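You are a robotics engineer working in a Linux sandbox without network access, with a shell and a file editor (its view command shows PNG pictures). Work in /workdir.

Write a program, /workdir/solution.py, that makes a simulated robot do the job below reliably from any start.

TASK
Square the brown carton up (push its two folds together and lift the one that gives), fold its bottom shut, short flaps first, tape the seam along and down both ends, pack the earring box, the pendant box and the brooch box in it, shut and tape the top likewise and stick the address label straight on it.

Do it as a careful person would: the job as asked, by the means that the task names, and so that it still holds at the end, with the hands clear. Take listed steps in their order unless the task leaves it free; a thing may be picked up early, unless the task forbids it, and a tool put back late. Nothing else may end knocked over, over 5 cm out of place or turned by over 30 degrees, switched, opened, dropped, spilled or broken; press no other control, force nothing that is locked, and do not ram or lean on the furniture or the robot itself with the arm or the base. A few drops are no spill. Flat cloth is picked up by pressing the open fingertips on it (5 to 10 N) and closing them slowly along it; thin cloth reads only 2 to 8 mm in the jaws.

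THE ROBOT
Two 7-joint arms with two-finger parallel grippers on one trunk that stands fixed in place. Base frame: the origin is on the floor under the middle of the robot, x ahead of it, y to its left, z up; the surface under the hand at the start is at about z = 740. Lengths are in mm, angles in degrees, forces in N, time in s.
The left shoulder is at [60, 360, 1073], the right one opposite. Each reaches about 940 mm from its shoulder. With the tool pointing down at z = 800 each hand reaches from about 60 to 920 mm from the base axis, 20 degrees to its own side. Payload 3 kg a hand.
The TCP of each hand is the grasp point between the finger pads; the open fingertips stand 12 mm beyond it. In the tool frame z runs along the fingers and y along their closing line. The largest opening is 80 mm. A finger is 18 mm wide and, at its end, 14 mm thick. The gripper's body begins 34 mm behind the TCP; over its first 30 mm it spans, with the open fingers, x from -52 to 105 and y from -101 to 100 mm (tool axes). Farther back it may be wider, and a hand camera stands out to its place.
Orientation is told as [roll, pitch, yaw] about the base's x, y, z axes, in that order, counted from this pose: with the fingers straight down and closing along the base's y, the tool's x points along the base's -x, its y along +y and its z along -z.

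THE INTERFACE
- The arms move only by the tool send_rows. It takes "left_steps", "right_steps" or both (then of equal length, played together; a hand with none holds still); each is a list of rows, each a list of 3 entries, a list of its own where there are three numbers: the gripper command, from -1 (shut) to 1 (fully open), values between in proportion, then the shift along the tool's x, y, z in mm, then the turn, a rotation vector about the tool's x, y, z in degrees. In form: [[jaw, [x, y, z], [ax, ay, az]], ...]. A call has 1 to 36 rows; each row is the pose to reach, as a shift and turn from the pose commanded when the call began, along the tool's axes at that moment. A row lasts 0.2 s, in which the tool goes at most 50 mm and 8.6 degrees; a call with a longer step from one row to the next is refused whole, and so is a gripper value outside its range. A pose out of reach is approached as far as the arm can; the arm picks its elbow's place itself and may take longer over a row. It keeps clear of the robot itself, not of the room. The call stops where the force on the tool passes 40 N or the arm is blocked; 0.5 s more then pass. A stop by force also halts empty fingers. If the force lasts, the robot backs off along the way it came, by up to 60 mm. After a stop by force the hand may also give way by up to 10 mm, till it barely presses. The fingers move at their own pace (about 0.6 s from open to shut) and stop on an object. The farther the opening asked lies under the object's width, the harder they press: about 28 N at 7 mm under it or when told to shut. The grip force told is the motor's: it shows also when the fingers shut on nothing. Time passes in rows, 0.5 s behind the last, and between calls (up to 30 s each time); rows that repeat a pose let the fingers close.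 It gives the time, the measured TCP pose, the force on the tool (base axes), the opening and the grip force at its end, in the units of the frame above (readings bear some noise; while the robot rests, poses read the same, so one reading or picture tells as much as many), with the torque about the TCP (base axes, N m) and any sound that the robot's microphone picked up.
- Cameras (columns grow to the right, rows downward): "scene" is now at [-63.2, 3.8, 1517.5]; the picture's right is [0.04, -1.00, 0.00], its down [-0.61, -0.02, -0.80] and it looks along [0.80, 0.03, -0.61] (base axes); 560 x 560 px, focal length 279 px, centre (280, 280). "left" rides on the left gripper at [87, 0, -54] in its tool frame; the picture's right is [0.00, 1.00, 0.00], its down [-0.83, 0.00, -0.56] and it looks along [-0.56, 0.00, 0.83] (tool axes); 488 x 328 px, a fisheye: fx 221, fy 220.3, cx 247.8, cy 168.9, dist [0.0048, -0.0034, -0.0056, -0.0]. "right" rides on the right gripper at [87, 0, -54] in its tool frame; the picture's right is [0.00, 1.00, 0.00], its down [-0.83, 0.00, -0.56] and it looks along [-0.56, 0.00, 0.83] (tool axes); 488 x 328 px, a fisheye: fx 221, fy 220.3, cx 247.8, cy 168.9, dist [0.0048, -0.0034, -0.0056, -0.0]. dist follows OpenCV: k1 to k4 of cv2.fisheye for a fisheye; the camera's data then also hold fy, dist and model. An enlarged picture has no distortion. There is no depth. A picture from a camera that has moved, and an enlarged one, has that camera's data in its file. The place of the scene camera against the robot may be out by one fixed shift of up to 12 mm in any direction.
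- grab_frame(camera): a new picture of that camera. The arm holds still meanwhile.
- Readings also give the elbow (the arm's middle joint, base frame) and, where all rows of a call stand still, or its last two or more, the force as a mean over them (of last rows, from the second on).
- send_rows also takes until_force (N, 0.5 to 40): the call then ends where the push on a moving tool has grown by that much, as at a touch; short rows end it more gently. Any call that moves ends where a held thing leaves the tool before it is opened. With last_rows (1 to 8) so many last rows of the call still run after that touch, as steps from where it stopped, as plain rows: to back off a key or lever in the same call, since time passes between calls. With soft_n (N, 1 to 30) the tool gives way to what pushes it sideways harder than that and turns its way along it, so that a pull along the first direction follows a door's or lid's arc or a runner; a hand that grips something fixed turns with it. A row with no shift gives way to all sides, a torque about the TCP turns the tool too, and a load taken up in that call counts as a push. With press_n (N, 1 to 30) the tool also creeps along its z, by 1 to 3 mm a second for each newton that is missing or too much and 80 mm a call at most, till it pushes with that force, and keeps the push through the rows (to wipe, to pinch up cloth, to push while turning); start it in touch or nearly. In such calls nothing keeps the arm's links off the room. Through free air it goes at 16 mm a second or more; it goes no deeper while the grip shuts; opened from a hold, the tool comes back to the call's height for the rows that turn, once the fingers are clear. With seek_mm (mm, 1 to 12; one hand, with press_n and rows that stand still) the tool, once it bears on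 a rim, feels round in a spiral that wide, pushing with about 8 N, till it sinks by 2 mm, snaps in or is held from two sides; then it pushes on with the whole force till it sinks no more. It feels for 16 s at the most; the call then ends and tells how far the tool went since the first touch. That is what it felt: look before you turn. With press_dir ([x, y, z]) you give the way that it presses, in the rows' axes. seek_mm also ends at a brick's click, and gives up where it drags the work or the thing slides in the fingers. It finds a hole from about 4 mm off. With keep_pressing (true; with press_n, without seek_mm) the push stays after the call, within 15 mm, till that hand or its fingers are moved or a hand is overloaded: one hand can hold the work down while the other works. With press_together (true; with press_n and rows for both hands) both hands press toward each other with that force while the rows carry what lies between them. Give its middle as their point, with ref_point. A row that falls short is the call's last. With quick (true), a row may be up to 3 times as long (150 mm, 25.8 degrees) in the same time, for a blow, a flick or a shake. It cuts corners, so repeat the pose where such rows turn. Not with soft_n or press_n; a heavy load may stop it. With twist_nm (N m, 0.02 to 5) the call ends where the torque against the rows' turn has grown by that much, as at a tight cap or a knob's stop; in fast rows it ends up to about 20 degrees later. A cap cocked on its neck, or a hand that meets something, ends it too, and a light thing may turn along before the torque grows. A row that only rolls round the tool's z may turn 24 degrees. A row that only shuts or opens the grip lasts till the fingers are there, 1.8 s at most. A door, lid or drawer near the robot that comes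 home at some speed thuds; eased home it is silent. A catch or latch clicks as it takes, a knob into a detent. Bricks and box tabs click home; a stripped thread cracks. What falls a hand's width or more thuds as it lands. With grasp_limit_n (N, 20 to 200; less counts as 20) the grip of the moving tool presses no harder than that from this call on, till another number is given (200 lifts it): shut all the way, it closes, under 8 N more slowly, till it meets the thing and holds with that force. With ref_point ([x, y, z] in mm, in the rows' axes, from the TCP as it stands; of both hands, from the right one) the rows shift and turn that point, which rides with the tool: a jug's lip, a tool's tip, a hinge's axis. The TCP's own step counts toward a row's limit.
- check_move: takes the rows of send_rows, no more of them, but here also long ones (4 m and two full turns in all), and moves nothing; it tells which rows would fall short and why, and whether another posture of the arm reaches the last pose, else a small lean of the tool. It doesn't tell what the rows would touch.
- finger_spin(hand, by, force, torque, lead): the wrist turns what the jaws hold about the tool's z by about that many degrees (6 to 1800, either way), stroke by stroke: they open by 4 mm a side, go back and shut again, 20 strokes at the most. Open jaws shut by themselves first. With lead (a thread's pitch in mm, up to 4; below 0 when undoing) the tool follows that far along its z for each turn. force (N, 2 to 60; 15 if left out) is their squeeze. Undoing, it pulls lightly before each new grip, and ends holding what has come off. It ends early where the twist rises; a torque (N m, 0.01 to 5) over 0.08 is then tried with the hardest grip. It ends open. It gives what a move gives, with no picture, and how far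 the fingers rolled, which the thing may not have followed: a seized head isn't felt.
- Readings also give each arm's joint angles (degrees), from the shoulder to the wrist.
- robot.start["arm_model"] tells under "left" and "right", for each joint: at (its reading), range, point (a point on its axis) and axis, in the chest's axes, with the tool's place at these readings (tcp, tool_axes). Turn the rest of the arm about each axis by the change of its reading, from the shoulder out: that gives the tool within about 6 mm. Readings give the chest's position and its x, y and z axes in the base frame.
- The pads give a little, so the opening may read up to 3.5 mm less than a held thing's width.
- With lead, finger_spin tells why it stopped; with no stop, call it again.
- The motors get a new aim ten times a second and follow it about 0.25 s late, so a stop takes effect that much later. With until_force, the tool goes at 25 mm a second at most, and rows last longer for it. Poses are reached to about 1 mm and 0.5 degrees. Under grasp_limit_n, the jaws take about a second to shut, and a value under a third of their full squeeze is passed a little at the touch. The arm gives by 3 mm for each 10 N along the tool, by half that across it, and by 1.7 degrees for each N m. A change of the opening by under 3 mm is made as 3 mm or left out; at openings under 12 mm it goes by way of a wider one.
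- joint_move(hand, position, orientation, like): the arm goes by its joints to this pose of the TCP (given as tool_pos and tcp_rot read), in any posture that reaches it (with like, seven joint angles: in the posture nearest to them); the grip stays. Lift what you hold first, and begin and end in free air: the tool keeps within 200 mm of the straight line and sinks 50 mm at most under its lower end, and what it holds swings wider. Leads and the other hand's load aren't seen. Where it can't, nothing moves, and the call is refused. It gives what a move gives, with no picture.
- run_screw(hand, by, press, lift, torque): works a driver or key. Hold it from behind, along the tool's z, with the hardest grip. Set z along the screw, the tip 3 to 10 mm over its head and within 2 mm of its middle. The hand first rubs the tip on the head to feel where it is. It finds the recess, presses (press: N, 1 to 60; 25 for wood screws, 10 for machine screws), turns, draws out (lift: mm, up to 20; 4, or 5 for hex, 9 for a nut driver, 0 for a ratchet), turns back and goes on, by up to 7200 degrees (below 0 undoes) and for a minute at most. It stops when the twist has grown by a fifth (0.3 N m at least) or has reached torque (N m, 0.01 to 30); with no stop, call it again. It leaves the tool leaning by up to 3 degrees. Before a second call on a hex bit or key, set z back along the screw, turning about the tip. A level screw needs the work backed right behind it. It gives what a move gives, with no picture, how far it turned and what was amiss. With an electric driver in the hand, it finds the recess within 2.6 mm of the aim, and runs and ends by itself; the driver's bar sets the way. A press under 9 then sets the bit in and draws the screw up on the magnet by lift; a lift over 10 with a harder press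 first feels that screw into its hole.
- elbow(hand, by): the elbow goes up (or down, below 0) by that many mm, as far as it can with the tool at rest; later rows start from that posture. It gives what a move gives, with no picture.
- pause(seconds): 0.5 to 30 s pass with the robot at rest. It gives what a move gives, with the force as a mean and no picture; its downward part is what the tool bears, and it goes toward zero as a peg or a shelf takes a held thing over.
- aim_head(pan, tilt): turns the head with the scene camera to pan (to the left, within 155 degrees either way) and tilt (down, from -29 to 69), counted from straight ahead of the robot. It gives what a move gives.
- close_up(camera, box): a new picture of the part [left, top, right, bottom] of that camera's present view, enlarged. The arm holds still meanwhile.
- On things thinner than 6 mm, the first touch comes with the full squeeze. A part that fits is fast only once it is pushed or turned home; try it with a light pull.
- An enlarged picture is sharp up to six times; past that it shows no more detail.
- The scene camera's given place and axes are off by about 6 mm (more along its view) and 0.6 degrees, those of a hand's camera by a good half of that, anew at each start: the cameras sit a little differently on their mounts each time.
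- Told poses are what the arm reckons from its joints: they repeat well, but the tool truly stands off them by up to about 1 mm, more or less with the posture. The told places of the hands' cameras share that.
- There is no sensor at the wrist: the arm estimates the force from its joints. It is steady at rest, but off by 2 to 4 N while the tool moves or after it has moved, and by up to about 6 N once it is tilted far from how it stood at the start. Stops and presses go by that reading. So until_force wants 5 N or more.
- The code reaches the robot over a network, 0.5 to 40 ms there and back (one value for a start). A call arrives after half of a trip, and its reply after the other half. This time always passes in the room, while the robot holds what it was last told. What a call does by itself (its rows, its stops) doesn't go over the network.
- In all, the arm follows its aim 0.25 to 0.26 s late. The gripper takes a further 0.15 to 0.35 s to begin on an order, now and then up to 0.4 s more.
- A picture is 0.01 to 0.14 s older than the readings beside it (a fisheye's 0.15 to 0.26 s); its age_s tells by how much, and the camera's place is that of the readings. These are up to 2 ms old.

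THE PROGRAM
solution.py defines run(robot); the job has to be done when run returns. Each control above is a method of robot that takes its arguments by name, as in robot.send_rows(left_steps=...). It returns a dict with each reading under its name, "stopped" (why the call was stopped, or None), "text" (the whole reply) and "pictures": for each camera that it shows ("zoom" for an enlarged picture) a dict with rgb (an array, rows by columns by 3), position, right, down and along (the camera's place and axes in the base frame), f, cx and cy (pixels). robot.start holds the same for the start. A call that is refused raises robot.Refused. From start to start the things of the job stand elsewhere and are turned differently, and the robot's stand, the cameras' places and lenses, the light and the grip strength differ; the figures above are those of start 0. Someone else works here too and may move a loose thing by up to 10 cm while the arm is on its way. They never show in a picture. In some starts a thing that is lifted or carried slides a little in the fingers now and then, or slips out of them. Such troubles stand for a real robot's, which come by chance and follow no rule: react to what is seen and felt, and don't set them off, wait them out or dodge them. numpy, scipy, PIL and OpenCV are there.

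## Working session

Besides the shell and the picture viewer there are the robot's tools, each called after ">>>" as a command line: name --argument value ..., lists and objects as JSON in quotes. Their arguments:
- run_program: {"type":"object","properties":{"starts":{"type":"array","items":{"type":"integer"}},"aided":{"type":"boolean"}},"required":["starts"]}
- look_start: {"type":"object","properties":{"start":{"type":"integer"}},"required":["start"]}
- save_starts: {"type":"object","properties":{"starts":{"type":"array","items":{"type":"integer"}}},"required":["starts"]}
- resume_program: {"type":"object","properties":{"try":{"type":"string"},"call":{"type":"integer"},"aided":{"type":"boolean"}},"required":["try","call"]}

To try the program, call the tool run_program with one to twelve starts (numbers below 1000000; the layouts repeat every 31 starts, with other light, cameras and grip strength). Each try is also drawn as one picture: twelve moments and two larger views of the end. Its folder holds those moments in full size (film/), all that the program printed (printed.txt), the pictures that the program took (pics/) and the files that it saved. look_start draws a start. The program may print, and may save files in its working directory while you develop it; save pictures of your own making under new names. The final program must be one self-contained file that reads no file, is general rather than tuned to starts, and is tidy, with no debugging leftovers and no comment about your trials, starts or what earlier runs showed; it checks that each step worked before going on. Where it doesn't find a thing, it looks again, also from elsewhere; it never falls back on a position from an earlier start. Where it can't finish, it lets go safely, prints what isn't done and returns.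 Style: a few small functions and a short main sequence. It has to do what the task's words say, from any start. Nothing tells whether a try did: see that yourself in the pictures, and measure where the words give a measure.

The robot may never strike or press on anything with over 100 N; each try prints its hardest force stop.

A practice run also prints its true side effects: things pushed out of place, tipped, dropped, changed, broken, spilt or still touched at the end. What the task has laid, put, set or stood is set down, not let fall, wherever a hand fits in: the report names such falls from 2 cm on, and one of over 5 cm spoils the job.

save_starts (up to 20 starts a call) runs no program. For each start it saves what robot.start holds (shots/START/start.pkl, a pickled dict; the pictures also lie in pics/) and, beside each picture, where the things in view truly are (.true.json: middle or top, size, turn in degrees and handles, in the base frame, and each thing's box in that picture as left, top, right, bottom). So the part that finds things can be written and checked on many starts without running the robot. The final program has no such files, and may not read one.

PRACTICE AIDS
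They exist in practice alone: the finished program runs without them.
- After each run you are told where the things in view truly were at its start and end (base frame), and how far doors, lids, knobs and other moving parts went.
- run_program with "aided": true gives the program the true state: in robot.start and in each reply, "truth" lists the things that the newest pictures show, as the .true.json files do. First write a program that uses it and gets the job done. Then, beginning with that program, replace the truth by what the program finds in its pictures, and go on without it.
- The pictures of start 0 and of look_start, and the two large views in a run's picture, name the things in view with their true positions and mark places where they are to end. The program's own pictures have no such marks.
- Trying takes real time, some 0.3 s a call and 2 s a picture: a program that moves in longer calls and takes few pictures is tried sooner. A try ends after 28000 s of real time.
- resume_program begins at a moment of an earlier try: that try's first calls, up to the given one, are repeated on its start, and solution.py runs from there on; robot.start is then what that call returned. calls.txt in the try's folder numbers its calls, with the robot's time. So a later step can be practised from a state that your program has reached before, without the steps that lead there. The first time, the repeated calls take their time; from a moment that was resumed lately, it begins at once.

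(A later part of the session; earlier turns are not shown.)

>>> run_program --starts '[157,158,159,161,162,163,164,165,166,168,169,171]' --aided true

```text
start 157: the program ran to its end; ended at 1096 s after 452 calls; force stops 0; side effects: none; picture: runs/083_start157/film.png
truly, at the start (base frame, mm): brown carton middle [668.0, -182.0, 742.0], turned -97.0 degrees; earring box middle [690.0, -5.0, 755.0], turned 87.0 degrees; brown carton inside top [624.0, -177.0, 818.0], turned -97.0 degrees; pendant box middle [674.0, 206.0, 754.0], turned 101.0 degrees; brooch box middle [812.0, -20.0, 756.0], turned -153.0 degrees; address label middle [852.0, 97.0, 815.0], turned -94.0 degrees; brown carton back bottom flap middle [562.0, -320.0, 751.0], turned to 0.0 degrees (shut 90.0, open 0.0); brown carton front bottom flap middle [580.0, -171.0, 742.0], turned to 0.0 degrees (shut 90.0, open 0.0); brown carton left bottom flap middle [588.0, -137.0, 748.0], turned to 0.0 degrees (shut 90.0, open 0.0); brown carton back wall middle [650.0, -331.0, 751.0], turned to 178.0 degrees (shut 90.0, open 0.0); brown carton left wall middle [672.0, -147.0, 748.0], turned to 2.0 degrees (shut 90.0, open 0.0); label feeder middle [878.0, 95.0, 777.0], turned -94.0 degrees; brown carton back top flap middle [738.0, -341.0, 751.0], turned to 0.0 degrees (shut 90.0, open 0.0)
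truly, at the end (base frame, mm): brown carton middle [633.0, -247.0, 792.0], turned 176.0 degrees; brooch box middle [638.0, -162.0, 817.0], turned -95.0 degrees; address label middle [634.0, -135.0, 846.0], turned -95.0 degrees; brown carton front top flap middle [636.0, -209.0, 843.0], turned to 90.2 degrees (shut 90.0, open 0.0); red tape gun middle [746.0, -550.0, 769.0], turned 10.0 degrees; brown carton right top flap middle [564.0, -163.0, 839.0], turned to 90.0 degrees (shut 90.0, open 0.0); brown carton right wall middle [526.0, -161.0, 792.0], turned to 88.3 degrees (shut 90.0, open 0.0); brown carton left top flap middle [711.0, -177.0, 839.0], turned to 90.0 degrees (shut 90.0, open 0.0); brown carton back top flap middle [638.0, -131.0, 843.0], turned to 90.3 degrees (shut 90.0, open 0.0)
truly, parts that move: brown carton back bottom flap turns from 90 (shut) to 0 (open) degrees: 0 at the start, 0 to 90.3 on the way, 90 at the end; brown carton front bottom flap turns from 90 (shut) to 0 (open) degrees: 0 at the start, 0 to 90.3 on the way, 90 at the end; brown carton left bottom flap turns from 90 (shut) to 0 (open) degrees: 0 at the start, 0 to 166.7 on the way, 89.7 at the end; brown carton back wall turns from 90 (shut) to 0 (open) degrees: 178 at the start, 45 to 178 on the way, 91.7 at the end; brown carton left wall turns from 90 (shut) to 0 (open) degrees: 2 at the start, 2 to 135 on the way, 88.3 at the end; brown carton back top flap turns from 90 (shut) to 0 (open) degrees: 0 at the start, -95.5 to 90.4 on the way, 90.3 at the end; brown carton right bottom flap turns from 90 (shut) to 0 (open) degrees: -0 at the start, -0 to 164.8 on the way, 89.8 at the end; brown carton front top flap turns from 90 (shut) to 0 (open) degrees: 0 at the start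, -96.7 to 90.3 on the way, 90.2 at the end
The carton is packed, taped and labelled.

start 158: the program ran to its end; ended at 1017 s after 458 calls; force stops 0; side effects: none; picture: runs/083_start158/film.png
truly, at the start (base frame, mm): brown carton middle [680.0, -186.0, 742.0], turned -74.0 degrees; earring box middle [620.0, 41.0, 755.0], turned 161.0 degrees; brown carton inside top [637.0, -198.0, 818.0], turned -74.0 degrees; pendant box middle [681.0, 157.0, 754.0], turned 137.0 degrees; brooch box middle [705.0, -12.0, 756.0], turned 13.0 degrees; address label middle [879.0, 11.0, 815.0], turned -98.0 degrees; brown carton back bottom flap middle [635.0, -354.0, 751.0], turned to 0.0 degrees (shut 90.0, open 0.0); brown carton front bottom flap middle [594.0, -210.0, 742.0], turned to 0.0 degrees (shut 90.0, open 0.0); brown carton left bottom flap middle [588.0, -175.0, 748.0], turned to 0.0 degrees (shut 90.0, open 0.0); brown carton back wall middle [720.0, -330.0, 751.0], turned to 178.0 degrees (shut 90.0, open 0.0); brown carton left wall middle [670.0, -152.0, 748.0], turned to 2.0 degrees (shut 90.0, open 0.0); brown carton back top flap middle [806.0, -306.0, 751.0], turned to 0.0 degrees (shut 90.0, open 0.0); brown carton front top flap middle [765.0, -162.0, 742.0], turned to 0.0 degrees (shut 90.0, open 0.0); brown carton left top flap middle [752.0, -129.0, 748.0], turned to 0.0 degrees (shut 90.0, open 0.0); label feeder middle [905.0, 7.0, 777.0], turned -98.0 degrees
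truly, at the end (base frame, mm): brown carton middle [635.0, -246.0, 792.0], turned 175.0 degrees; brooch box middle [639.0, -161.0, 817.0], turned -5.0 degrees; address label middle [639.0, -136.0, 845.0], turned -95.0 degrees; brown carton front top flap middle [638.0, -208.0, 843.0], turned to 90.2 degrees (shut 90.0, open 0.0); brown carton right top flap middle [566.0, -162.0, 839.0], turned to 89.9 degrees (shut 90.0, open 0.0); red tape gun middle [733.0, -651.0, 769.0], turned 10.0 degrees; brown carton right wall middle [527.0, -160.0, 792.0], turned to 88.3 degrees (shut 90.0, open 0.0); brown carton left top flap middle [712.0, -177.0, 839.0], turned to 89.9 degrees (shut 90.0, open 0.0); brown carton back top flap middle [640.0, -131.0, 843.0], turned to 90.2 degrees (shut 90.0, open 0.0)
truly, parts that move: brown carton back bottom flap turns from 90 (shut) to 0 (open) degrees: 0 at the start, 0 to 90.3 on the way, 90 at the end; brown carton front bottom flap turns from 90 (shut) to 0 (open) degrees: 0 at the start, 0 to 90.3 on the way, 90 at the end; brown carton left bottom flap turns from 90 (shut) to 0 (open) degrees: 0 at the start, 0 to 167.4 on the way, 89.7 at the end; brown carton back wall turns from 90 (shut) to 0 (open) degrees: 178 at the start, 45 to 178 on the way, 91.7 at the end; brown carton left wall turns from 90 (shut) to 0 (open) degrees: 2 at the start, 2 to 135 on the way, 88.3 at the end; brown carton back top flap turns from 90 (shut) to 0 (open) degrees: 0 at the start, -96.5 to 90.3 on the way, 90.2 at the end; brown carton front top flap turns from 90 (shut) to 0 (open) degrees: 0 at the start, -95.4 to 90.3 on the way, 90.2 at the end; brown carton left top flap turns from 90 (shut) to 0 (open) degrees: 0 at the start,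 0 to 162.7 on the way, 89.9 at the end
The carton is packed, taped and labelled.

start 159: the program ran to its end; ended at 936 s after 390 calls; force stops 0; side effects: none; picture: runs/083_start159/film.png
truly, at the start (base frame, mm): brown carton middle [715.0, -120.0, 742.0], turned -90.0 degrees; earring box middle [723.0, 204.0, 755.0], turned 68.0 degrees; brown carton inside top [670.0, -120.0, 818.0], turned -90.0 degrees; pendant box middle [587.0, 212.0, 754.0], turned 167.0 degrees; brooch box middle [691.0, 111.0, 756.0], turned 172.0 degrees; address label middle [840.0, 135.0, 815.0], turned -90.0 degrees; brown carton back bottom flap middle [626.0, -270.0, 751.0], turned to 0.0 degrees (shut 90.0, open 0.0); brown carton back wall middle [715.0, -270.0, 751.0], turned to 178.0 degrees (shut 90.0, open 0.0); brown carton front bottom flap middle [626.0, -120.0, 742.0], turned to 0.0 degrees (shut 90.0, open 0.0); brown carton back top flap middle [804.0, -270.0, 751.0], turned to 0.0 degrees (shut 90.0, open 0.0); label feeder middle [866.0, 135.0, 777.0], turned -90.0 degrees; brown carton left bottom flap middle [630.0, -85.0, 748.0], turned to 0.0 degrees (shut 90.0, open 0.0); brown carton left wall middle [715.0, -85.0, 748.0], turned to 2.0 degrees (shut 90.0, open 0.0); brown carton front top flap middle [804.0, -120.0, 742.0], turned to 0.0 degrees (shut 90.0, open 0.0); brown carton left top flap middle [800.0, -85.0, 748.0], turned to 0.0 degrees (shut 90.0, open 0.0); red tape gun middle [749.0, -521.0, 769.0], turned 10.0 degrees
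truly, at the end (base frame, mm): brown carton middle [636.0, -228.0, 792.0], turned 175.0 degrees; brooch box middle [640.0, -143.0, 817.0], turned 85.0 degrees; address label middle [640.0, -117.0, 845.0], turned -95.0 degrees; brown carton front top flap middle [640.0, -190.0, 843.0], turned to 90.2 degrees (shut 90.0, open 0.0); red tape gun middle [762.0, -519.0, 769.0], turned 9.0 degrees; brown carton right top flap middle [567.0, -145.0, 839.0], turned to 89.9 degrees (shut 90.0, open 0.0); brown carton right wall middle [529.0, -142.0, 792.0], turned to 88.2 degrees (shut 90.0, open 0.0)
truly, parts that move: brown carton back bottom flap turns from 90 (shut) to 0 (open) degrees: 0 at the start, 0 to 90.3 on the way, 90 at the end; brown carton back wall turns from 90 (shut) to 0 (open) degrees: 178 at the start, 45 to 178 on the way, 91.8 at the end; brown carton front bottom flap turns from 90 (shut) to 0 (open) degrees: 0 at the start, 0 to 90.3 on the way, 90 at the end; brown carton back top flap turns from 90 (shut) to 0 (open) degrees: 0 at the start, -94.6 to 90.3 on the way, 90.2 at the end; brown carton left bottom flap turns from 90 (shut) to 0 (open) degrees: 0 at the start, 0 to 166.6 on the way, 89.7 at the end; brown carton left wall turns from 90 (shut) to 0 (open) degrees: 2 at the start, 2 to 135 on the way, 88.2 at the end; brown carton front top flap turns from 90 (shut) to 0 (open) degrees: 0 at the start, -95.8 to 90.4 on the way, 90.2 at the end; brown carton left top flap turns from 90 (shut) to 0 (open) degrees: 0 at the start, 0 to 165.1 on the way, 89.9 at the end
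The carton is packed, taped and labelled.

start 161: the program ran to its end; ended at 1047 s after 430 calls; force stops 0; side effects: none; picture: runs/083_start161/film.png
truly, at the start (base frame, mm): brown carton middle [730.0, -254.0, 742.0], turned -99.0 degrees; earring box middle [653.0, 165.0, 755.0], turned -102.0 degrees; brown carton inside top [686.0, -247.0, 818.0], turned -99.0 degrees; pendant box middle [860.0, -89.0, 754.0], turned -171.0 degrees; brooch box middle [732.0, 80.0, 756.0], turned -1.0 degrees; address label middle [840.0, 35.0, 815.0], turned -90.0 degrees; brown carton front bottom flap middle [642.0, -240.0, 742.0], turned to 0.0 degrees (shut 90.0, open 0.0); brown carton left bottom flap middle [652.0, -206.0, 748.0], turned to 0.0 degrees (shut 90.0, open 0.0); brown carton back bottom flap middle [618.0, -388.0, 751.0], turned to 0.0 degrees (shut 90.0, open 0.0); brown carton left wall middle [735.0, -219.0, 748.0], turned to 2.0 degrees (shut 90.0, open 0.0); brown carton back wall middle [706.0, -402.0, 751.0], turned to 178.0 degrees (shut 90.0, open 0.0); label feeder middle [866.0, 35.0, 777.0], turned -90.0 degrees; brown carton left top flap middle [819.0, -233.0, 748.0], turned to 0.0 degrees (shut 90.0, open 0.0); brown carton front top flap middle [818.0, -268.0, 742.0], turned to 0.0 degrees (shut 90.0, open 0.0); brown carton back top flap middle [794.0, -416.0, 751.0], turned to 0.0 degrees (shut 90.0, open 0.0)
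truly, at the end (base frame, mm): brown carton middle [635.0, -246.0, 792.0], turned 174.0 degrees; brooch box middle [642.0, -161.0, 817.0], turned 83.0 degrees; address label middle [641.0, -134.0, 845.0], turned -96.0 degrees; brown carton front top flap middle [639.0, -208.0, 843.0], turned to 90.2 degrees (shut 90.0, open 0.0); brown carton right top flap middle [568.0, -161.0, 839.0], turned to 89.9 degrees (shut 90.0, open 0.0); red tape gun middle [760.0, -619.0, 769.0], turned 9.0 degrees; brown carton right wall middle [530.0, -158.0, 792.0], turned to 88.3 degrees (shut 90.0, open 0.0); brown carton left top flap middle [714.0, -178.0, 839.0], turned to 89.9 degrees (shut 90.0, open 0.0); brown carton back top flap middle [643.0, -131.0, 843.0], turned to 90.2 degrees (shut 90.0, open 0.0)
truly, parts that move: brown carton front bottom flap turns from 90 (shut) to 0 (open) degrees: 0 at the start, 0 to 90.3 on the way, 90 at the end; brown carton left bottom flap turns from 90 (shut) to 0 (open) degrees: 0 at the start, 0 to 166 on the way, 89.7 at the end; brown carton back bottom flap turns from 90 (shut) to 0 (open) degrees: 0 at the start, 0 to 90.3 on the way, 90 at the end; brown carton left wall turns from 90 (shut) to 0 (open) degrees: 2 at the start, 2 to 135 on the way, 88.3 at the end; brown carton back wall turns from 90 (shut) to 0 (open) degrees: 178 at the start, 45 to 178 on the way, 91.7 at the end; brown carton left top flap turns from 90 (shut) to 0 (open) degrees: 0 at the start, 0 to 162.5 on the way, 89.9 at the end; brown carton front top flap turns from 90 (shut) to 0 (open) degrees: 0 at the start, -94.9 to 90.3 on the way, 90.2 at the end; brown carton back top flap turns from 90 (shut) to 0 (open) degrees: 0 at the start, -96 to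 90.3 on the way, 90.2 at the end
The carton is packed, taped and labelled.

start 162: the program ran to its end; ended at 968 s after 421 calls; force stops 0; side effects: none; picture: runs/083_start162/film.png
truly, at the start (base frame, mm): brown carton middle [715.0, -220.0, 742.0], turned -90.0 degrees; earring box middle [597.0, 0.0, 755.0], turned -44.0 degrees; brown carton inside top [670.0, -220.0, 818.0], turned -90.0 degrees; pendant box middle [584.0, 166.0, 754.0], turned -99.0 degrees; brooch box middle [735.0, 62.0, 756.0], turned -167.0 degrees; address label middle [840.0, 35.0, 815.0], turned -90.0 degrees; brown carton back bottom flap middle [626.0, -370.0, 751.0], turned to 0.0 degrees (shut 90.0, open 0.0); brown carton back wall middle [715.0, -370.0, 751.0], turned to 178.0 degrees (shut 90.0, open 0.0); brown carton front bottom flap middle [626.0, -220.0, 742.0], turned to 0.0 degrees (shut 90.0, open 0.0); brown carton left bottom flap middle [630.0, -185.0, 748.0], turned to 0.0 degrees (shut 90.0, open 0.0); brown carton left wall middle [715.0, -185.0, 748.0], turned to 2.0 degrees (shut 90.0, open 0.0); brown carton back top flap middle [804.0, -370.0, 751.0], turned to 0.0 degrees (shut 90.0, open 0.0); label feeder middle [866.0, 35.0, 777.0], turned -90.0 degrees; brown carton front top flap middle [804.0, -220.0, 742.0], turned to 0.0 degrees (shut 90.0, open 0.0); brown carton left top flap middle [800.0, -185.0, 748.0], turned to 0.0 degrees (shut 90.0, open 0.0); red tape gun middle [749.0, -621.0, 769.0], turned 10.0 degrees
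truly, at the end (base frame, mm): brown carton middle [638.0, -244.0, 792.0], turned 175.0 degrees; brown carton inside top [644.0, -168.0, 748.0], turned 175.0 degrees; brooch box middle [643.0, -157.0, 817.0], turned -95.0 degrees; address label middle [649.0, -134.0, 845.0], turned -95.0 degrees; brown carton front top flap middle [641.0, -206.0, 843.0], turned to 90.2 degrees (shut 90.0, open 0.0); brown carton right top flap middle [569.0, -160.0, 839.0], turned to 90.0 degrees (shut 90.0, open 0.0); red tape gun middle [759.0, -617.0, 769.0], turned 10.0 degrees; brown carton right wall middle [531.0, -158.0, 792.0], turned to 88.7 degrees (shut 90.0, open 0.0); brown carton front bottom flap middle [641.0, -206.0, 742.0], turned to 90.0 degrees (shut 90.0, open 0.0); brown carton left top flap middle [716.0, -174.0, 839.0], turned to 90.0 degrees (shut 90.0, open 0.0); brown carton back top flap middle [644.0, -129.0, 843.0], turned to 90.3 degrees (shut 90.0, open 0.0)
truly, parts that move: brown carton back bottom flap turns from 90 (shut) to 0 (open) degrees: 0 at the start, 0 to 90.3 on the way, 90 at the end; brown carton back wall turns from 90 (shut) to 0 (open) degrees: 178 at the start, 45 to 178 on the way, 91.3 at the end; brown carton front bottom flap turns from 90 (shut) to 0 (open) degrees: 0 at the start, 0 to 90.3 on the way, 90 at the end; brown carton left bottom flap turns from 90 (shut) to 0 (open) degrees: 0 at the start, 0 to 163 on the way, 89.7 at the end; brown carton left wall turns from 90 (shut) to 0 (open) degrees: 2 at the start, 2 to 135 on the way, 88.7 at the end; brown carton back top flap turns from 90 (shut) to 0 (open) degrees: 0 at the start, -96.8 to 90.3 on the way, 90.3 at the end; brown carton front top flap turns from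 90 (shut) to 0 (open) degrees: 0 at the start, -96 to 90.3 on the way, 90.2 at the end; brown carton left top flap turns from 90 (shut) to 0 (open) degrees: 0 at the start, 0 to 160.2 on the way, 90 at the end
The carton is packed, taped and labelled.

start 163: the program ran to its end; ended at 997 s after 445 calls; force stops 0; side effects: none; picture: runs/083_start163/film.png
truly, at the start (base frame, mm): earring box middle [611.0, 24.0, 755.0], turned 179.0 degrees; brown carton inside top [699.0, -181.0, 818.0], turned -96.0 degrees; pendant box middle [630.0, 181.0, 754.0], turned 76.0 degrees; brooch box middle [747.0, 81.0, 756.0], turned 140.0 degrees; address label middle [869.0, 86.0, 815.0], turned -76.0 degrees; brown carton back bottom flap middle [639.0, -326.0, 751.0], turned to 0.0 degrees (shut 90.0, open 0.0); brown carton front bottom flap middle [655.0, -177.0, 742.0], turned to 0.0 degrees (shut 90.0, open 0.0); brown carton left bottom flap middle [663.0, -142.0, 748.0], turned to 0.0 degrees (shut 90.0, open 0.0); brown carton back wall middle [728.0, -335.0, 751.0], turned to 178.0 degrees (shut 90.0, open 0.0); brown carton left wall middle [747.0, -151.0, 748.0], turned to 2.0 degrees (shut 90.0, open 0.0); brown carton back top flap middle [816.0, -344.0, 751.0], turned to 0.0 degrees (shut 90.0, open 0.0); brown carton left top flap middle [832.0, -160.0, 748.0], turned to 0.0 degrees (shut 90.0, open 0.0); brown carton front top flap middle [832.0, -195.0, 742.0], turned to 0.0 degrees (shut 90.0, open 0.0)
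truly, at the end (base frame, mm): brown carton middle [634.0, -259.0, 792.0], turned 176.0 degrees; brooch box middle [637.0, -174.0, 817.0], turned 85.0 degrees; address label middle [636.0, -145.0, 846.0], turned -94.0 degrees; brown carton front top flap middle [637.0, -220.0, 843.0], turned to 90.2 degrees (shut 90.0, open 0.0); brown carton right top flap middle [564.0, -176.0, 839.0], turned to 90.0 degrees (shut 90.0, open 0.0); brown carton right wall middle [526.0, -174.0, 792.0], turned to 88.4 degrees (shut 90.0, open 0.0); red tape gun middle [779.0, -549.0, 769.0], turned 3.0 degrees; brown carton left top flap middle [711.0, -188.0, 839.0], turned to 90.0 degrees (shut 90.0, open 0.0); brown carton back top flap middle [638.0, -143.0, 843.0], turned to 90.3 degrees (shut 90.0, open 0.0); brown carton front bottom flap middle [637.0, -220.0, 742.0], turned to 90.0 degrees (shut 90.0, open 0.0)
truly, parts that move: brown carton back bottom flap turns from 90 (shut) to 0 (open) degrees: 0 at the start, 0 to 90.3 on the way, 90 at the end; brown carton front bottom flap turns from 90 (shut) to 0 (open) degrees: 0 at the start, 0 to 90.3 on the way, 90 at the end; brown carton left bottom flap turns from 90 (shut) to 0 (open) degrees: 0 at the start, 0 to 166.9 on the way, 89.7 at the end; brown carton back wall turns from 90 (shut) to 0 (open) degrees: 178 at the start, 45 to 178 on the way, 91.6 at the end; brown carton left wall turns from 90 (shut) to 0 (open) degrees: 2 at the start, 2 to 135 on the way, 88.4 at the end; brown carton back top flap turns from 90 (shut) to 0 (open) degrees: 0 at the start, -95.6 to 90.3 on the way, 90.3 at the end; brown carton left top flap turns from 90 (shut) to 0 (open) degrees: 0 at the start, 0 to 168.7 on the way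, 90 at the end; brown carton front top flap turns from 90 (shut) to 0 (open) degrees: 0 at the start, -95.4 to 90.3 on the way, 90.2 at the end
The carton is packed, taped and labelled.

start 164: the program ran to its end; ended at 1127 s after 733 calls; force stops 1, the hardest at 40 N; side effects: none; picture: runs/083_start164/film.png
truly, at the start (base frame, mm): brown carton middle [739.0, -160.0, 742.0], turned -114.0 degrees; earring box middle [632.0, 47.0, 755.0], turned -144.0 degrees; brown carton inside top [699.0, -141.0, 818.0], turned -114.0 degrees; pendant box middle [631.0, 229.0, 754.0], turned -140.0 degrees; brooch box middle [729.0, 51.0, 756.0], turned -166.0 degrees; address label middle [747.0, 199.0, 815.0], turned -79.0 degrees; label feeder middle [772.0, 203.0, 777.0], turned -79.0 degrees; brown carton back bottom flap middle [597.0, -260.0, 751.0], turned to 0.0 degrees (shut 90.0, open 0.0); brown carton back wall middle [678.0, -296.0, 751.0], turned to 178.0 degrees (shut 90.0, open 0.0); brown carton front bottom flap middle [658.0, -123.0, 742.0], turned to 0.0 degrees (shut 90.0, open 0.0); brown carton left bottom flap middle [676.0, -93.0, 748.0], turned to 0.0 degrees (shut 90.0, open 0.0); brown carton back top flap middle [759.0, -333.0, 751.0], turned to 0.0 degrees (shut 90.0, open 0.0); brown carton left wall middle [754.0, -128.0, 748.0], turned to 2.0 degrees (shut 90.0, open 0.0); brown carton front top flap middle [820.0, -196.0, 742.0], turned to 0.0 degrees (shut 90.0, open 0.0); brown carton left top flap middle [831.0, -163.0, 748.0], turned to 0.0 degrees (shut 90.0, open 0.0)
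truly, at the end (base frame, mm): brown carton middle [636.0, -243.0, 792.0], turned 176.0 degrees; brooch box middle [639.0, -158.0, 817.0], turned 86.0 degrees; address label middle [639.0, -132.0, 845.0], turned -95.0 degrees; brown carton front top flap middle [638.0, -204.0, 843.0], turned to 90.2 degrees (shut 90.0, open 0.0); brown carton right top flap middle [565.0, -160.0, 839.0], turned to 89.9 degrees (shut 90.0, open 0.0); brown carton right wall middle [527.0, -158.0, 792.0], turned to 88.2 degrees (shut 90.0, open 0.0); brown carton left top flap middle [712.0, -172.0, 839.0], turned to 89.9 degrees (shut 90.0, open 0.0); red tape gun middle [810.0, -548.0, 769.0], turned -4.0 degrees
truly, parts that move: brown carton back bottom flap turns from 90 (shut) to 0 (open) degrees: 0 at the start, 0 to 90.4 on the way, 90 at the end; brown carton back wall turns from 90 (shut) to 0 (open) degrees: 178 at the start, 45 to 178 on the way, 91.8 at the end; brown carton front bottom flap turns from 90 (shut) to 0 (open) degrees: 0 at the start, 0 to 90.3 on the way, 90 at the end; brown carton left bottom flap turns from 90 (shut) to 0 (open) degrees: 0 at the start, 0 to 168.7 on the way, 89.7 at the end; brown carton back top flap turns from 90 (shut) to 0 (open) degrees: 0 at the start, -95.7 to 90.3 on the way, 90.2 at the end; brown carton left wall turns from 90 (shut) to 0 (open) degrees: 2 at the start, 2 to 135 on the way, 88.2 at the end; brown carton front top flap turns from 90 (shut) to 0 (open) degrees: 0 at the start, -95.4 to 90.3 on the way, 90.2 at the end; brown carton left top flap turns from 90 (shut) to 0 (open) degrees: 0 at the start, 0 to 164.3 on the way, 89.9 at the end
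The carton is packed, taped and labelled.

start 165: the program ran to its end; ended at 957 s after 395 calls; force stops 0; side effects: none; picture: runs/083_start165/film.png
truly, at the start (base frame, mm): brown carton middle [685.0, -142.0, 742.0], turned -77.0 degrees; earring box middle [770.0, 171.0, 755.0], turned -7.0 degrees; brown carton inside top [642.0, -152.0, 818.0], turned -77.0 degrees; pendant box middle [646.0, 234.0, 754.0], turned -28.0 degrees; brooch box middle [732.0, 32.0, 756.0], turned -172.0 degrees; address label middle [894.0, 125.0, 815.0], turned -110.0 degrees; brown carton back bottom flap middle [633.0, -308.0, 751.0], turned to 0.0 degrees (shut 90.0, open 0.0); brown carton front bottom flap middle [598.0, -162.0, 742.0], turned to 0.0 degrees (shut 90.0, open 0.0); brown carton left bottom flap middle [594.0, -127.0, 748.0], turned to 0.0 degrees (shut 90.0, open 0.0); brown carton back wall middle [719.0, -288.0, 751.0], turned to 178.0 degrees (shut 90.0, open 0.0); brown carton left wall middle [677.0, -107.0, 748.0], turned to 2.0 degrees (shut 90.0, open 0.0); brown carton back top flap middle [806.0, -267.0, 751.0], turned to 0.0 degrees (shut 90.0, open 0.0); brown carton front top flap middle [771.0, -121.0, 742.0], turned to 0.0 degrees (shut 90.0, open 0.0); brown carton left top flap middle [760.0, -88.0, 748.0], turned to 0.0 degrees (shut 90.0, open 0.0); red tape gun middle [776.0, -456.0, 769.0], turned 10.0 degrees; label feeder middle [918.0, 116.0, 777.0], turned -110.0 degrees
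truly, at the end (base frame, mm): brown carton middle [673.0, -168.0, 792.0], turned 168.0 degrees; brown carton inside top [690.0, -93.0, 748.0], turned 168.0 degrees; brooch box middle [689.0, -85.0, 817.0], turned -102.0 degrees; address label middle [694.0, -60.0, 845.0], turned -102.0 degrees; red tape gun middle [785.0, -458.0, 769.0], turned 9.0 degrees
truly, parts that move: brown carton back bottom flap turns from 90 (shut) to 0 (open) degrees: 0 at the start, 0 to 90.3 on the way, 90 at the end; brown carton front bottom flap turns from 90 (shut) to 0 (open) degrees: 0 at the start, 0 to 90.3 on the way, 90 at the end; brown carton left bottom flap turns from 90 (shut) to 0 (open) degrees: 0 at the start, 0 to 168.2 on the way, 89.7 at the end; brown carton back wall turns from 90 (shut) to 0 (open) degrees: 178 at the start, 45 to 178 on the way, 91.7 at the end; brown carton left wall turns from 90 (shut) to 0 (open) degrees: 2 at the start, 2 to 135 on the way, 88.3 at the end; brown carton back top flap turns from 90 (shut) to 0 (open) degrees: 0 at the start, -95.5 to 90.3 on the way, 90.2 at the end; brown carton front top flap turns from 90 (shut) to 0 (open) degrees: 0 at the start, -95.7 to 90.3 on the way, 90.2 at the end; brown carton left top flap turns from 90 (shut) to 0 (open) degrees: 0 at the start, 0 to 167.2 on the way, 89.9 at the end
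The carton is packed, taped and labelled.

start 166: the program ran to its end; ended at 963 s after 380 calls; force stops 0; side effects: none; picture: runs/083_start166/film.png
truly, at the start (base frame, mm): brown carton middle [668.0, -186.0, 742.0], turned -97.0 degrees; earring box middle [620.0, 12.0, 755.0], turned -56.0 degrees; brown carton inside top [624.0, -181.0, 818.0], turned -97.0 degrees; pendant box middle [629.0, 164.0, 754.0], turned -16.0 degrees; brooch box middle [713.0, 211.0, 756.0], turned -84.0 degrees; address label middle [772.0, 64.0, 815.0], turned -87.0 degrees; brown carton back bottom flap middle [563.0, -324.0, 751.0], turned to 0.0 degrees (shut 90.0, open 0.0); brown carton back wall middle [651.0, -335.0, 751.0], turned to 178.0 degrees (shut 90.0, open 0.0); brown carton back top flap middle [739.0, -345.0, 751.0], turned to 0.0 degrees (shut 90.0, open 0.0); brown carton front bottom flap middle [580.0, -176.0, 742.0], turned to 0.0 degrees (shut 90.0, open 0.0); brown carton left bottom flap middle [588.0, -141.0, 748.0], turned to 0.0 degrees (shut 90.0, open 0.0); brown carton left wall middle [673.0, -151.0, 748.0], turned to 2.0 degrees (shut 90.0, open 0.0); brown carton front top flap middle [757.0, -197.0, 742.0], turned to 0.0 degrees (shut 90.0, open 0.0); brown carton left top flap middle [757.0, -161.0, 748.0], turned to 0.0 degrees (shut 90.0, open 0.0); red tape gun middle [755.0, -617.0, 769.0], turned -1.0 degrees; carton leaflet middle [979.0, -263.0, 873.0], turned -84.0 degrees
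truly, at the end (base frame, mm): brown carton middle [634.0, -255.0, 792.0], turned 175.0 degrees; brooch box middle [639.0, -172.0, 817.0], turned -95.0 degrees; address label middle [636.0, -145.0, 845.0], turned -95.0 degrees; brown carton front top flap middle [637.0, -217.0, 843.0], turned to 90.2 degrees (shut 90.0, open 0.0); brown carton right top flap middle [565.0, -172.0, 839.0], turned to 89.9 degrees (shut 90.0, open 0.0); brown carton right wall middle [527.0, -170.0, 792.0], turned to 88.7 degrees (shut 90.0, open 0.0); red tape gun middle [763.0, -617.0, 769.0], turned -2.0 degrees; brown carton left top flap middle [712.0, -185.0, 839.0], turned to 89.9 degrees (shut 90.0, open 0.0); brown carton back top flap middle [640.0, -140.0, 843.0], turned to 90.2 degrees (shut 90.0, open 0.0)
truly, parts that move: brown carton back bottom flap turns from 90 (shut) to 0 (open) degrees: 0 at the start, 0 to 90.3 on the way, 90 at the end; brown carton back wall turns from 90 (shut) to 0 (open) degrees: 178 at the start, 45 to 178 on the way, 91.3 at the end; brown carton back top flap turns from 90 (shut) to 0 (open) degrees: 0 at the start, -95.6 to 90.3 on the way, 90.2 at the end; brown carton front bottom flap turns from 90 (shut) to 0 (open) degrees: 0 at the start, 0 to 90.3 on the way, 90 at the end; brown carton left bottom flap turns from 90 (shut) to 0 (open) degrees: 0 at the start, 0 to 166.9 on the way, 89.7 at the end; brown carton left wall turns from 90 (shut) to 0 (open) degrees: 2 at the start, 2 to 135 on the way, 88.7 at the end; brown carton front top flap turns from 90 (shut) to 0 (open) degrees: 0 at the start, -95.9 to 90.3 on the way, 90.2 at the end; brown carton left top flap turns from 90 (shut) to 0 (open) degrees: 0 at the start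, 0 to 167.2 on the way, 89.9 at the end
The carton is packed, taped and labelled.

start 168: the program ran to its end; ended at 1020 s after 436 calls; force stops 1, the hardest at 40 N; side effects: none; picture: runs/083_start168/film.png
truly, at the start (base frame, mm): brown carton middle [715.0, -120.0, 742.0], turned -90.0 degrees; earring box middle [730.0, 163.0, 755.0], turned 152.0 degrees; brown carton inside top [670.0, -120.0, 818.0], turned -90.0 degrees; pendant box middle [567.0, 192.0, 754.0], turned 3.0 degrees; brooch box middle [584.0, 65.0, 756.0], turned -54.0 degrees; address label middle [840.0, 135.0, 815.0], turned -90.0 degrees; brown carton back bottom flap middle [626.0, -270.0, 751.0], turned to 0.0 degrees (shut 90.0, open 0.0); brown carton back wall middle [715.0, -270.0, 751.0], turned to 178.0 degrees (shut 90.0, open 0.0); brown carton front bottom flap middle [626.0, -120.0, 742.0], turned to 0.0 degrees (shut 90.0, open 0.0); brown carton left bottom flap middle [630.0, -85.0, 748.0], turned to 0.0 degrees (shut 90.0, open 0.0); brown carton back top flap middle [804.0, -270.0, 751.0], turned to 0.0 degrees (shut 90.0, open 0.0); brown carton left wall middle [715.0, -85.0, 748.0], turned to 2.0 degrees (shut 90.0, open 0.0); brown carton front top flap middle [804.0, -120.0, 742.0], turned to 0.0 degrees (shut 90.0, open 0.0); brown carton left top flap middle [800.0, -85.0, 748.0], turned to 0.0 degrees (shut 90.0, open 0.0); red tape gun middle [749.0, -521.0, 769.0], turned 10.0 degrees; label feeder middle [866.0, 135.0, 777.0], turned -90.0 degrees
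truly, at the end (base frame, mm): brown carton middle [638.0, -224.0, 792.0], turned 176.0 degrees; brooch box middle [641.0, -141.0, 817.0], turned -93.0 degrees; address label middle [648.0, -114.0, 845.0], turned -94.0 degrees; brown carton front top flap middle [641.0, -185.0, 843.0], turned to 90.2 degrees (shut 90.0, open 0.0); red tape gun middle [758.0, -520.0, 769.0], turned 9.0 degrees; brown carton right top flap middle [568.0, -141.0, 839.0], turned to 89.9 degrees (shut 90.0, open 0.0); brown carton right wall middle [530.0, -139.0, 792.0], turned to 88.4 degrees (shut 90.0, open 0.0)
truly, parts that move: brown carton back bottom flap turns from 90 (shut) to 0 (open) degrees: 0 at the start, 0 to 90.3 on the way, 90 at the end; brown carton back wall turns from 90 (shut) to 0 (open) degrees: 178 at the start, 45 to 178 on the way, 91.6 at the end; brown carton front bottom flap turns from 90 (shut) to 0 (open) degrees: 0 at the start, 0 to 90.3 on the way, 90 at the end; brown carton left bottom flap turns from 90 (shut) to 0 (open) degrees: 0 at the start, 0 to 167.4 on the way, 89.7 at the end; brown carton back top flap turns from 90 (shut) to 0 (open) degrees: 0 at the start, -97.2 to 90.3 on the way, 90.2 at the end; brown carton left wall turns from 90 (shut) to 0 (open) degrees: 2 at the start, 2 to 135 on the way, 88.4 at the end; brown carton front top flap turns from 90 (shut) to 0 (open) degrees: 0 at the start, -96.3 to 90.3 on the way, 90.2 at the end; brown carton left top flap turns from 90 (shut) to 0 (open) degrees: 0 at the start, 0 to 162.7 on the way, 89.9 at the end
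The carton is packed, taped and labelled.

start 169: the program ran to its end; ended at 1107 s after 462 calls; force stops 0; side effects: none; picture: runs/083_start169/film.png
truly, at the start (base frame, mm): brown carton middle [683.0, -167.0, 742.0], turned -65.0 degrees; earring box middle [678.0, 63.0, 755.0], turned 5.0 degrees; brown carton inside top [642.0, -186.0, 818.0], turned -65.0 degrees; pendant box middle [831.0, 13.0, 754.0], turned -101.0 degrees; brooch box middle [623.0, 157.0, 756.0], turned -129.0 degrees; address label middle [827.0, 145.0, 815.0], turned -107.0 degrees; brown carton left bottom flap middle [591.0, -172.0, 748.0], turned to 0.0 degrees (shut 90.0, open 0.0); brown carton front bottom flap middle [602.0, -205.0, 742.0], turned to 0.0 degrees (shut 90.0, open 0.0); brown carton back bottom flap middle [667.0, -341.0, 751.0], turned to 0.0 degrees (shut 90.0, open 0.0); brown carton left wall middle [668.0, -136.0, 748.0], turned to 2.0 degrees (shut 90.0, open 0.0); brown carton back wall middle [747.0, -303.0, 751.0], turned to 178.0 degrees (shut 90.0, open 0.0); label feeder middle [851.0, 138.0, 777.0], turned -107.0 degrees; brown carton left top flap middle [744.0, -99.0, 748.0], turned to 0.0 degrees (shut 90.0, open 0.0); brown carton front top flap middle [763.0, -129.0, 742.0], turned to 0.0 degrees (shut 90.0, open 0.0)
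truly, at the end (base frame, mm): brown carton middle [635.0, -248.0, 792.0], turned 175.0 degrees; brooch box middle [639.0, -162.0, 817.0], turned -95.0 degrees; address label middle [638.0, -139.0, 846.0], turned -95.0 degrees; brown carton front top flap middle [638.0, -210.0, 843.0], turned to 90.2 degrees (shut 90.0, open 0.0); brown carton right top flap middle [565.0, -164.0, 839.0], turned to 90.0 degrees (shut 90.0, open 0.0); brown carton right wall middle [527.0, -162.0, 792.0], turned to 87.8 degrees (shut 90.0, open 0.0); brown carton left top flap middle [712.0, -179.0, 839.0], turned to 90.0 degrees (shut 90.0, open 0.0); brown carton back top flap middle [639.0, -133.0, 843.0], turned to 90.3 degrees (shut 90.0, open 0.0)
truly, parts that move: brown carton left bottom flap turns from 90 (shut) to 0 (open) degrees: 0 at the start, 0 to 166 on the way, 89.7 at the end; brown carton front bottom flap turns from 90 (shut) to 0 (open) degrees: 0 at the start, 0 to 90.3 on the way, 90 at the end; brown carton back bottom flap turns from 90 (shut) to 0 (open) degrees: 0 at the start, 0 to 90.3 on the way, 90 at the end; brown carton left wall turns from 90 (shut) to 0 (open) degrees: 2 at the start, 2 to 135 on the way, 87.8 at the end; brown carton back wall turns from 90 (shut) to 0 (open) degrees: 178 at the start, 45 to 178 on the way, 92.2 at the end; brown carton left top flap turns from 90 (shut) to 0 (open) degrees: 0 at the start, 0 to 164.1 on the way, 90 at the end; brown carton front top flap turns from 90 (shut) to 0 (open) degrees: 0 at the start, -95.2 to 90.3 on the way, 90.2 at the end; brown carton right bottom flap turns from 90 (shut) to 0 (open) degrees: -0 at the start, -0 to 168.1 on the way, 89.8 at the end
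The carton is packed, taped and labelled.

start 171: the program ran to its end; ended at 1000 s after 504 calls; force stops 0; side effects: none; picture: runs/083_start171/film.png
truly, at the start (base frame, mm): brown carton middle [672.0, -306.0, 742.0], turned -87.0 degrees; earring box middle [702.0, 27.0, 755.0], turned -179.0 degrees; brown carton inside top [628.0, -308.0, 818.0], turned -87.0 degrees; pendant box middle [624.0, -46.0, 754.0], turned 7.0 degrees; brooch box middle [757.0, -133.0, 756.0], turned -164.0 degrees; address label middle [858.0, -4.0, 815.0], turned -89.0 degrees; brown carton front bottom flap middle [583.0, -311.0, 742.0], turned to 0.0 degrees (shut 90.0, open 0.0); brown carton left bottom flap middle [585.0, -276.0, 748.0], turned to 0.0 degrees (shut 90.0, open 0.0); brown carton back bottom flap middle [592.0, -461.0, 751.0], turned to 0.0 degrees (shut 90.0, open 0.0); brown carton left wall middle [670.0, -271.0, 748.0], turned to 2.0 degrees (shut 90.0, open 0.0); brown carton back wall middle [681.0, -455.0, 751.0], turned to 178.0 degrees (shut 90.0, open 0.0); brown carton left top flap middle [755.0, -266.0, 748.0], turned to 0.0 degrees (shut 90.0, open 0.0); label feeder middle [884.0, -4.0, 777.0], turned -89.0 degrees; brown carton front top flap middle [761.0, -301.0, 742.0], turned to 0.0 degrees (shut 90.0, open 0.0); brown carton back top flap middle [770.0, -450.0, 751.0], turned to 0.0 degrees (shut 90.0, open 0.0)
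truly, at the end (base frame, mm): brown carton middle [670.0, -79.0, 793.0], turned -92.0 degrees; earring box middle [583.0, -79.0, 759.0], turned 2.0 degrees; pendant box middle [574.0, -27.0, 761.0], turned 92.0 degrees; brooch box middle [739.0, 126.0, 756.0], turned 91.0 degrees; address label middle [858.0, -4.0, 815.0], turned -89.0 degrees; brown carton right top flap middle [590.0, -192.0, 877.0], turned to -1.1 degrees (shut 90.0, open 0.0); brown carton right wall middle [589.0, -192.0, 792.0], turned to 87.5 degrees (shut 90.0, open 0.0)
truly, parts that move: brown carton front bottom flap turns from 90 (shut) to 0 (open) degrees: 0 at the start, 0 to 90.3 on the way, 90.2 at the end; brown carton left bottom flap turns from 90 (shut) to 0 (open) degrees: 0 at the start, 0 to 165.7 on the way, 89.8 at the end; brown carton back bottom flap turns from 90 (shut) to 0 (open) degrees: 0 at the start, 0 to 90.3 on the way, 89.9 at the end; brown carton left wall turns from 90 (shut) to 0 (open) degrees: 2 at the start, 2 to 135 on the way, 87.5 at the end; brown carton back wall turns from 90 (shut) to 0 (open) degrees: 178 at the start, 45 to 178 on the way, 92.5 at the end; brown carton left top flap turns from 90 (shut) to 0 (open) degrees: 0 at the start, 0 to 29 on the way, 19.6 at the end; brown carton front top flap turns from 90 (shut) to 0 (open) degrees: 0 at the start, -96.7 to 1.6 on the way, -47.7 at the end; brown carton back top flap turns from 90 (shut) to 0 (open) degrees: 0 at the start, -95.3 to 1 on the way, -46.7 at the end
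Stopped because a move was stopped: stopped in row 5 (left hand): the force on the tool changed by as much as was asked; the commanded pose now lies on the row's line, as far along as the tool got. Not done: pack the boxes, fold the top shut, tape the top, stick the label on, put the tape gun back
```

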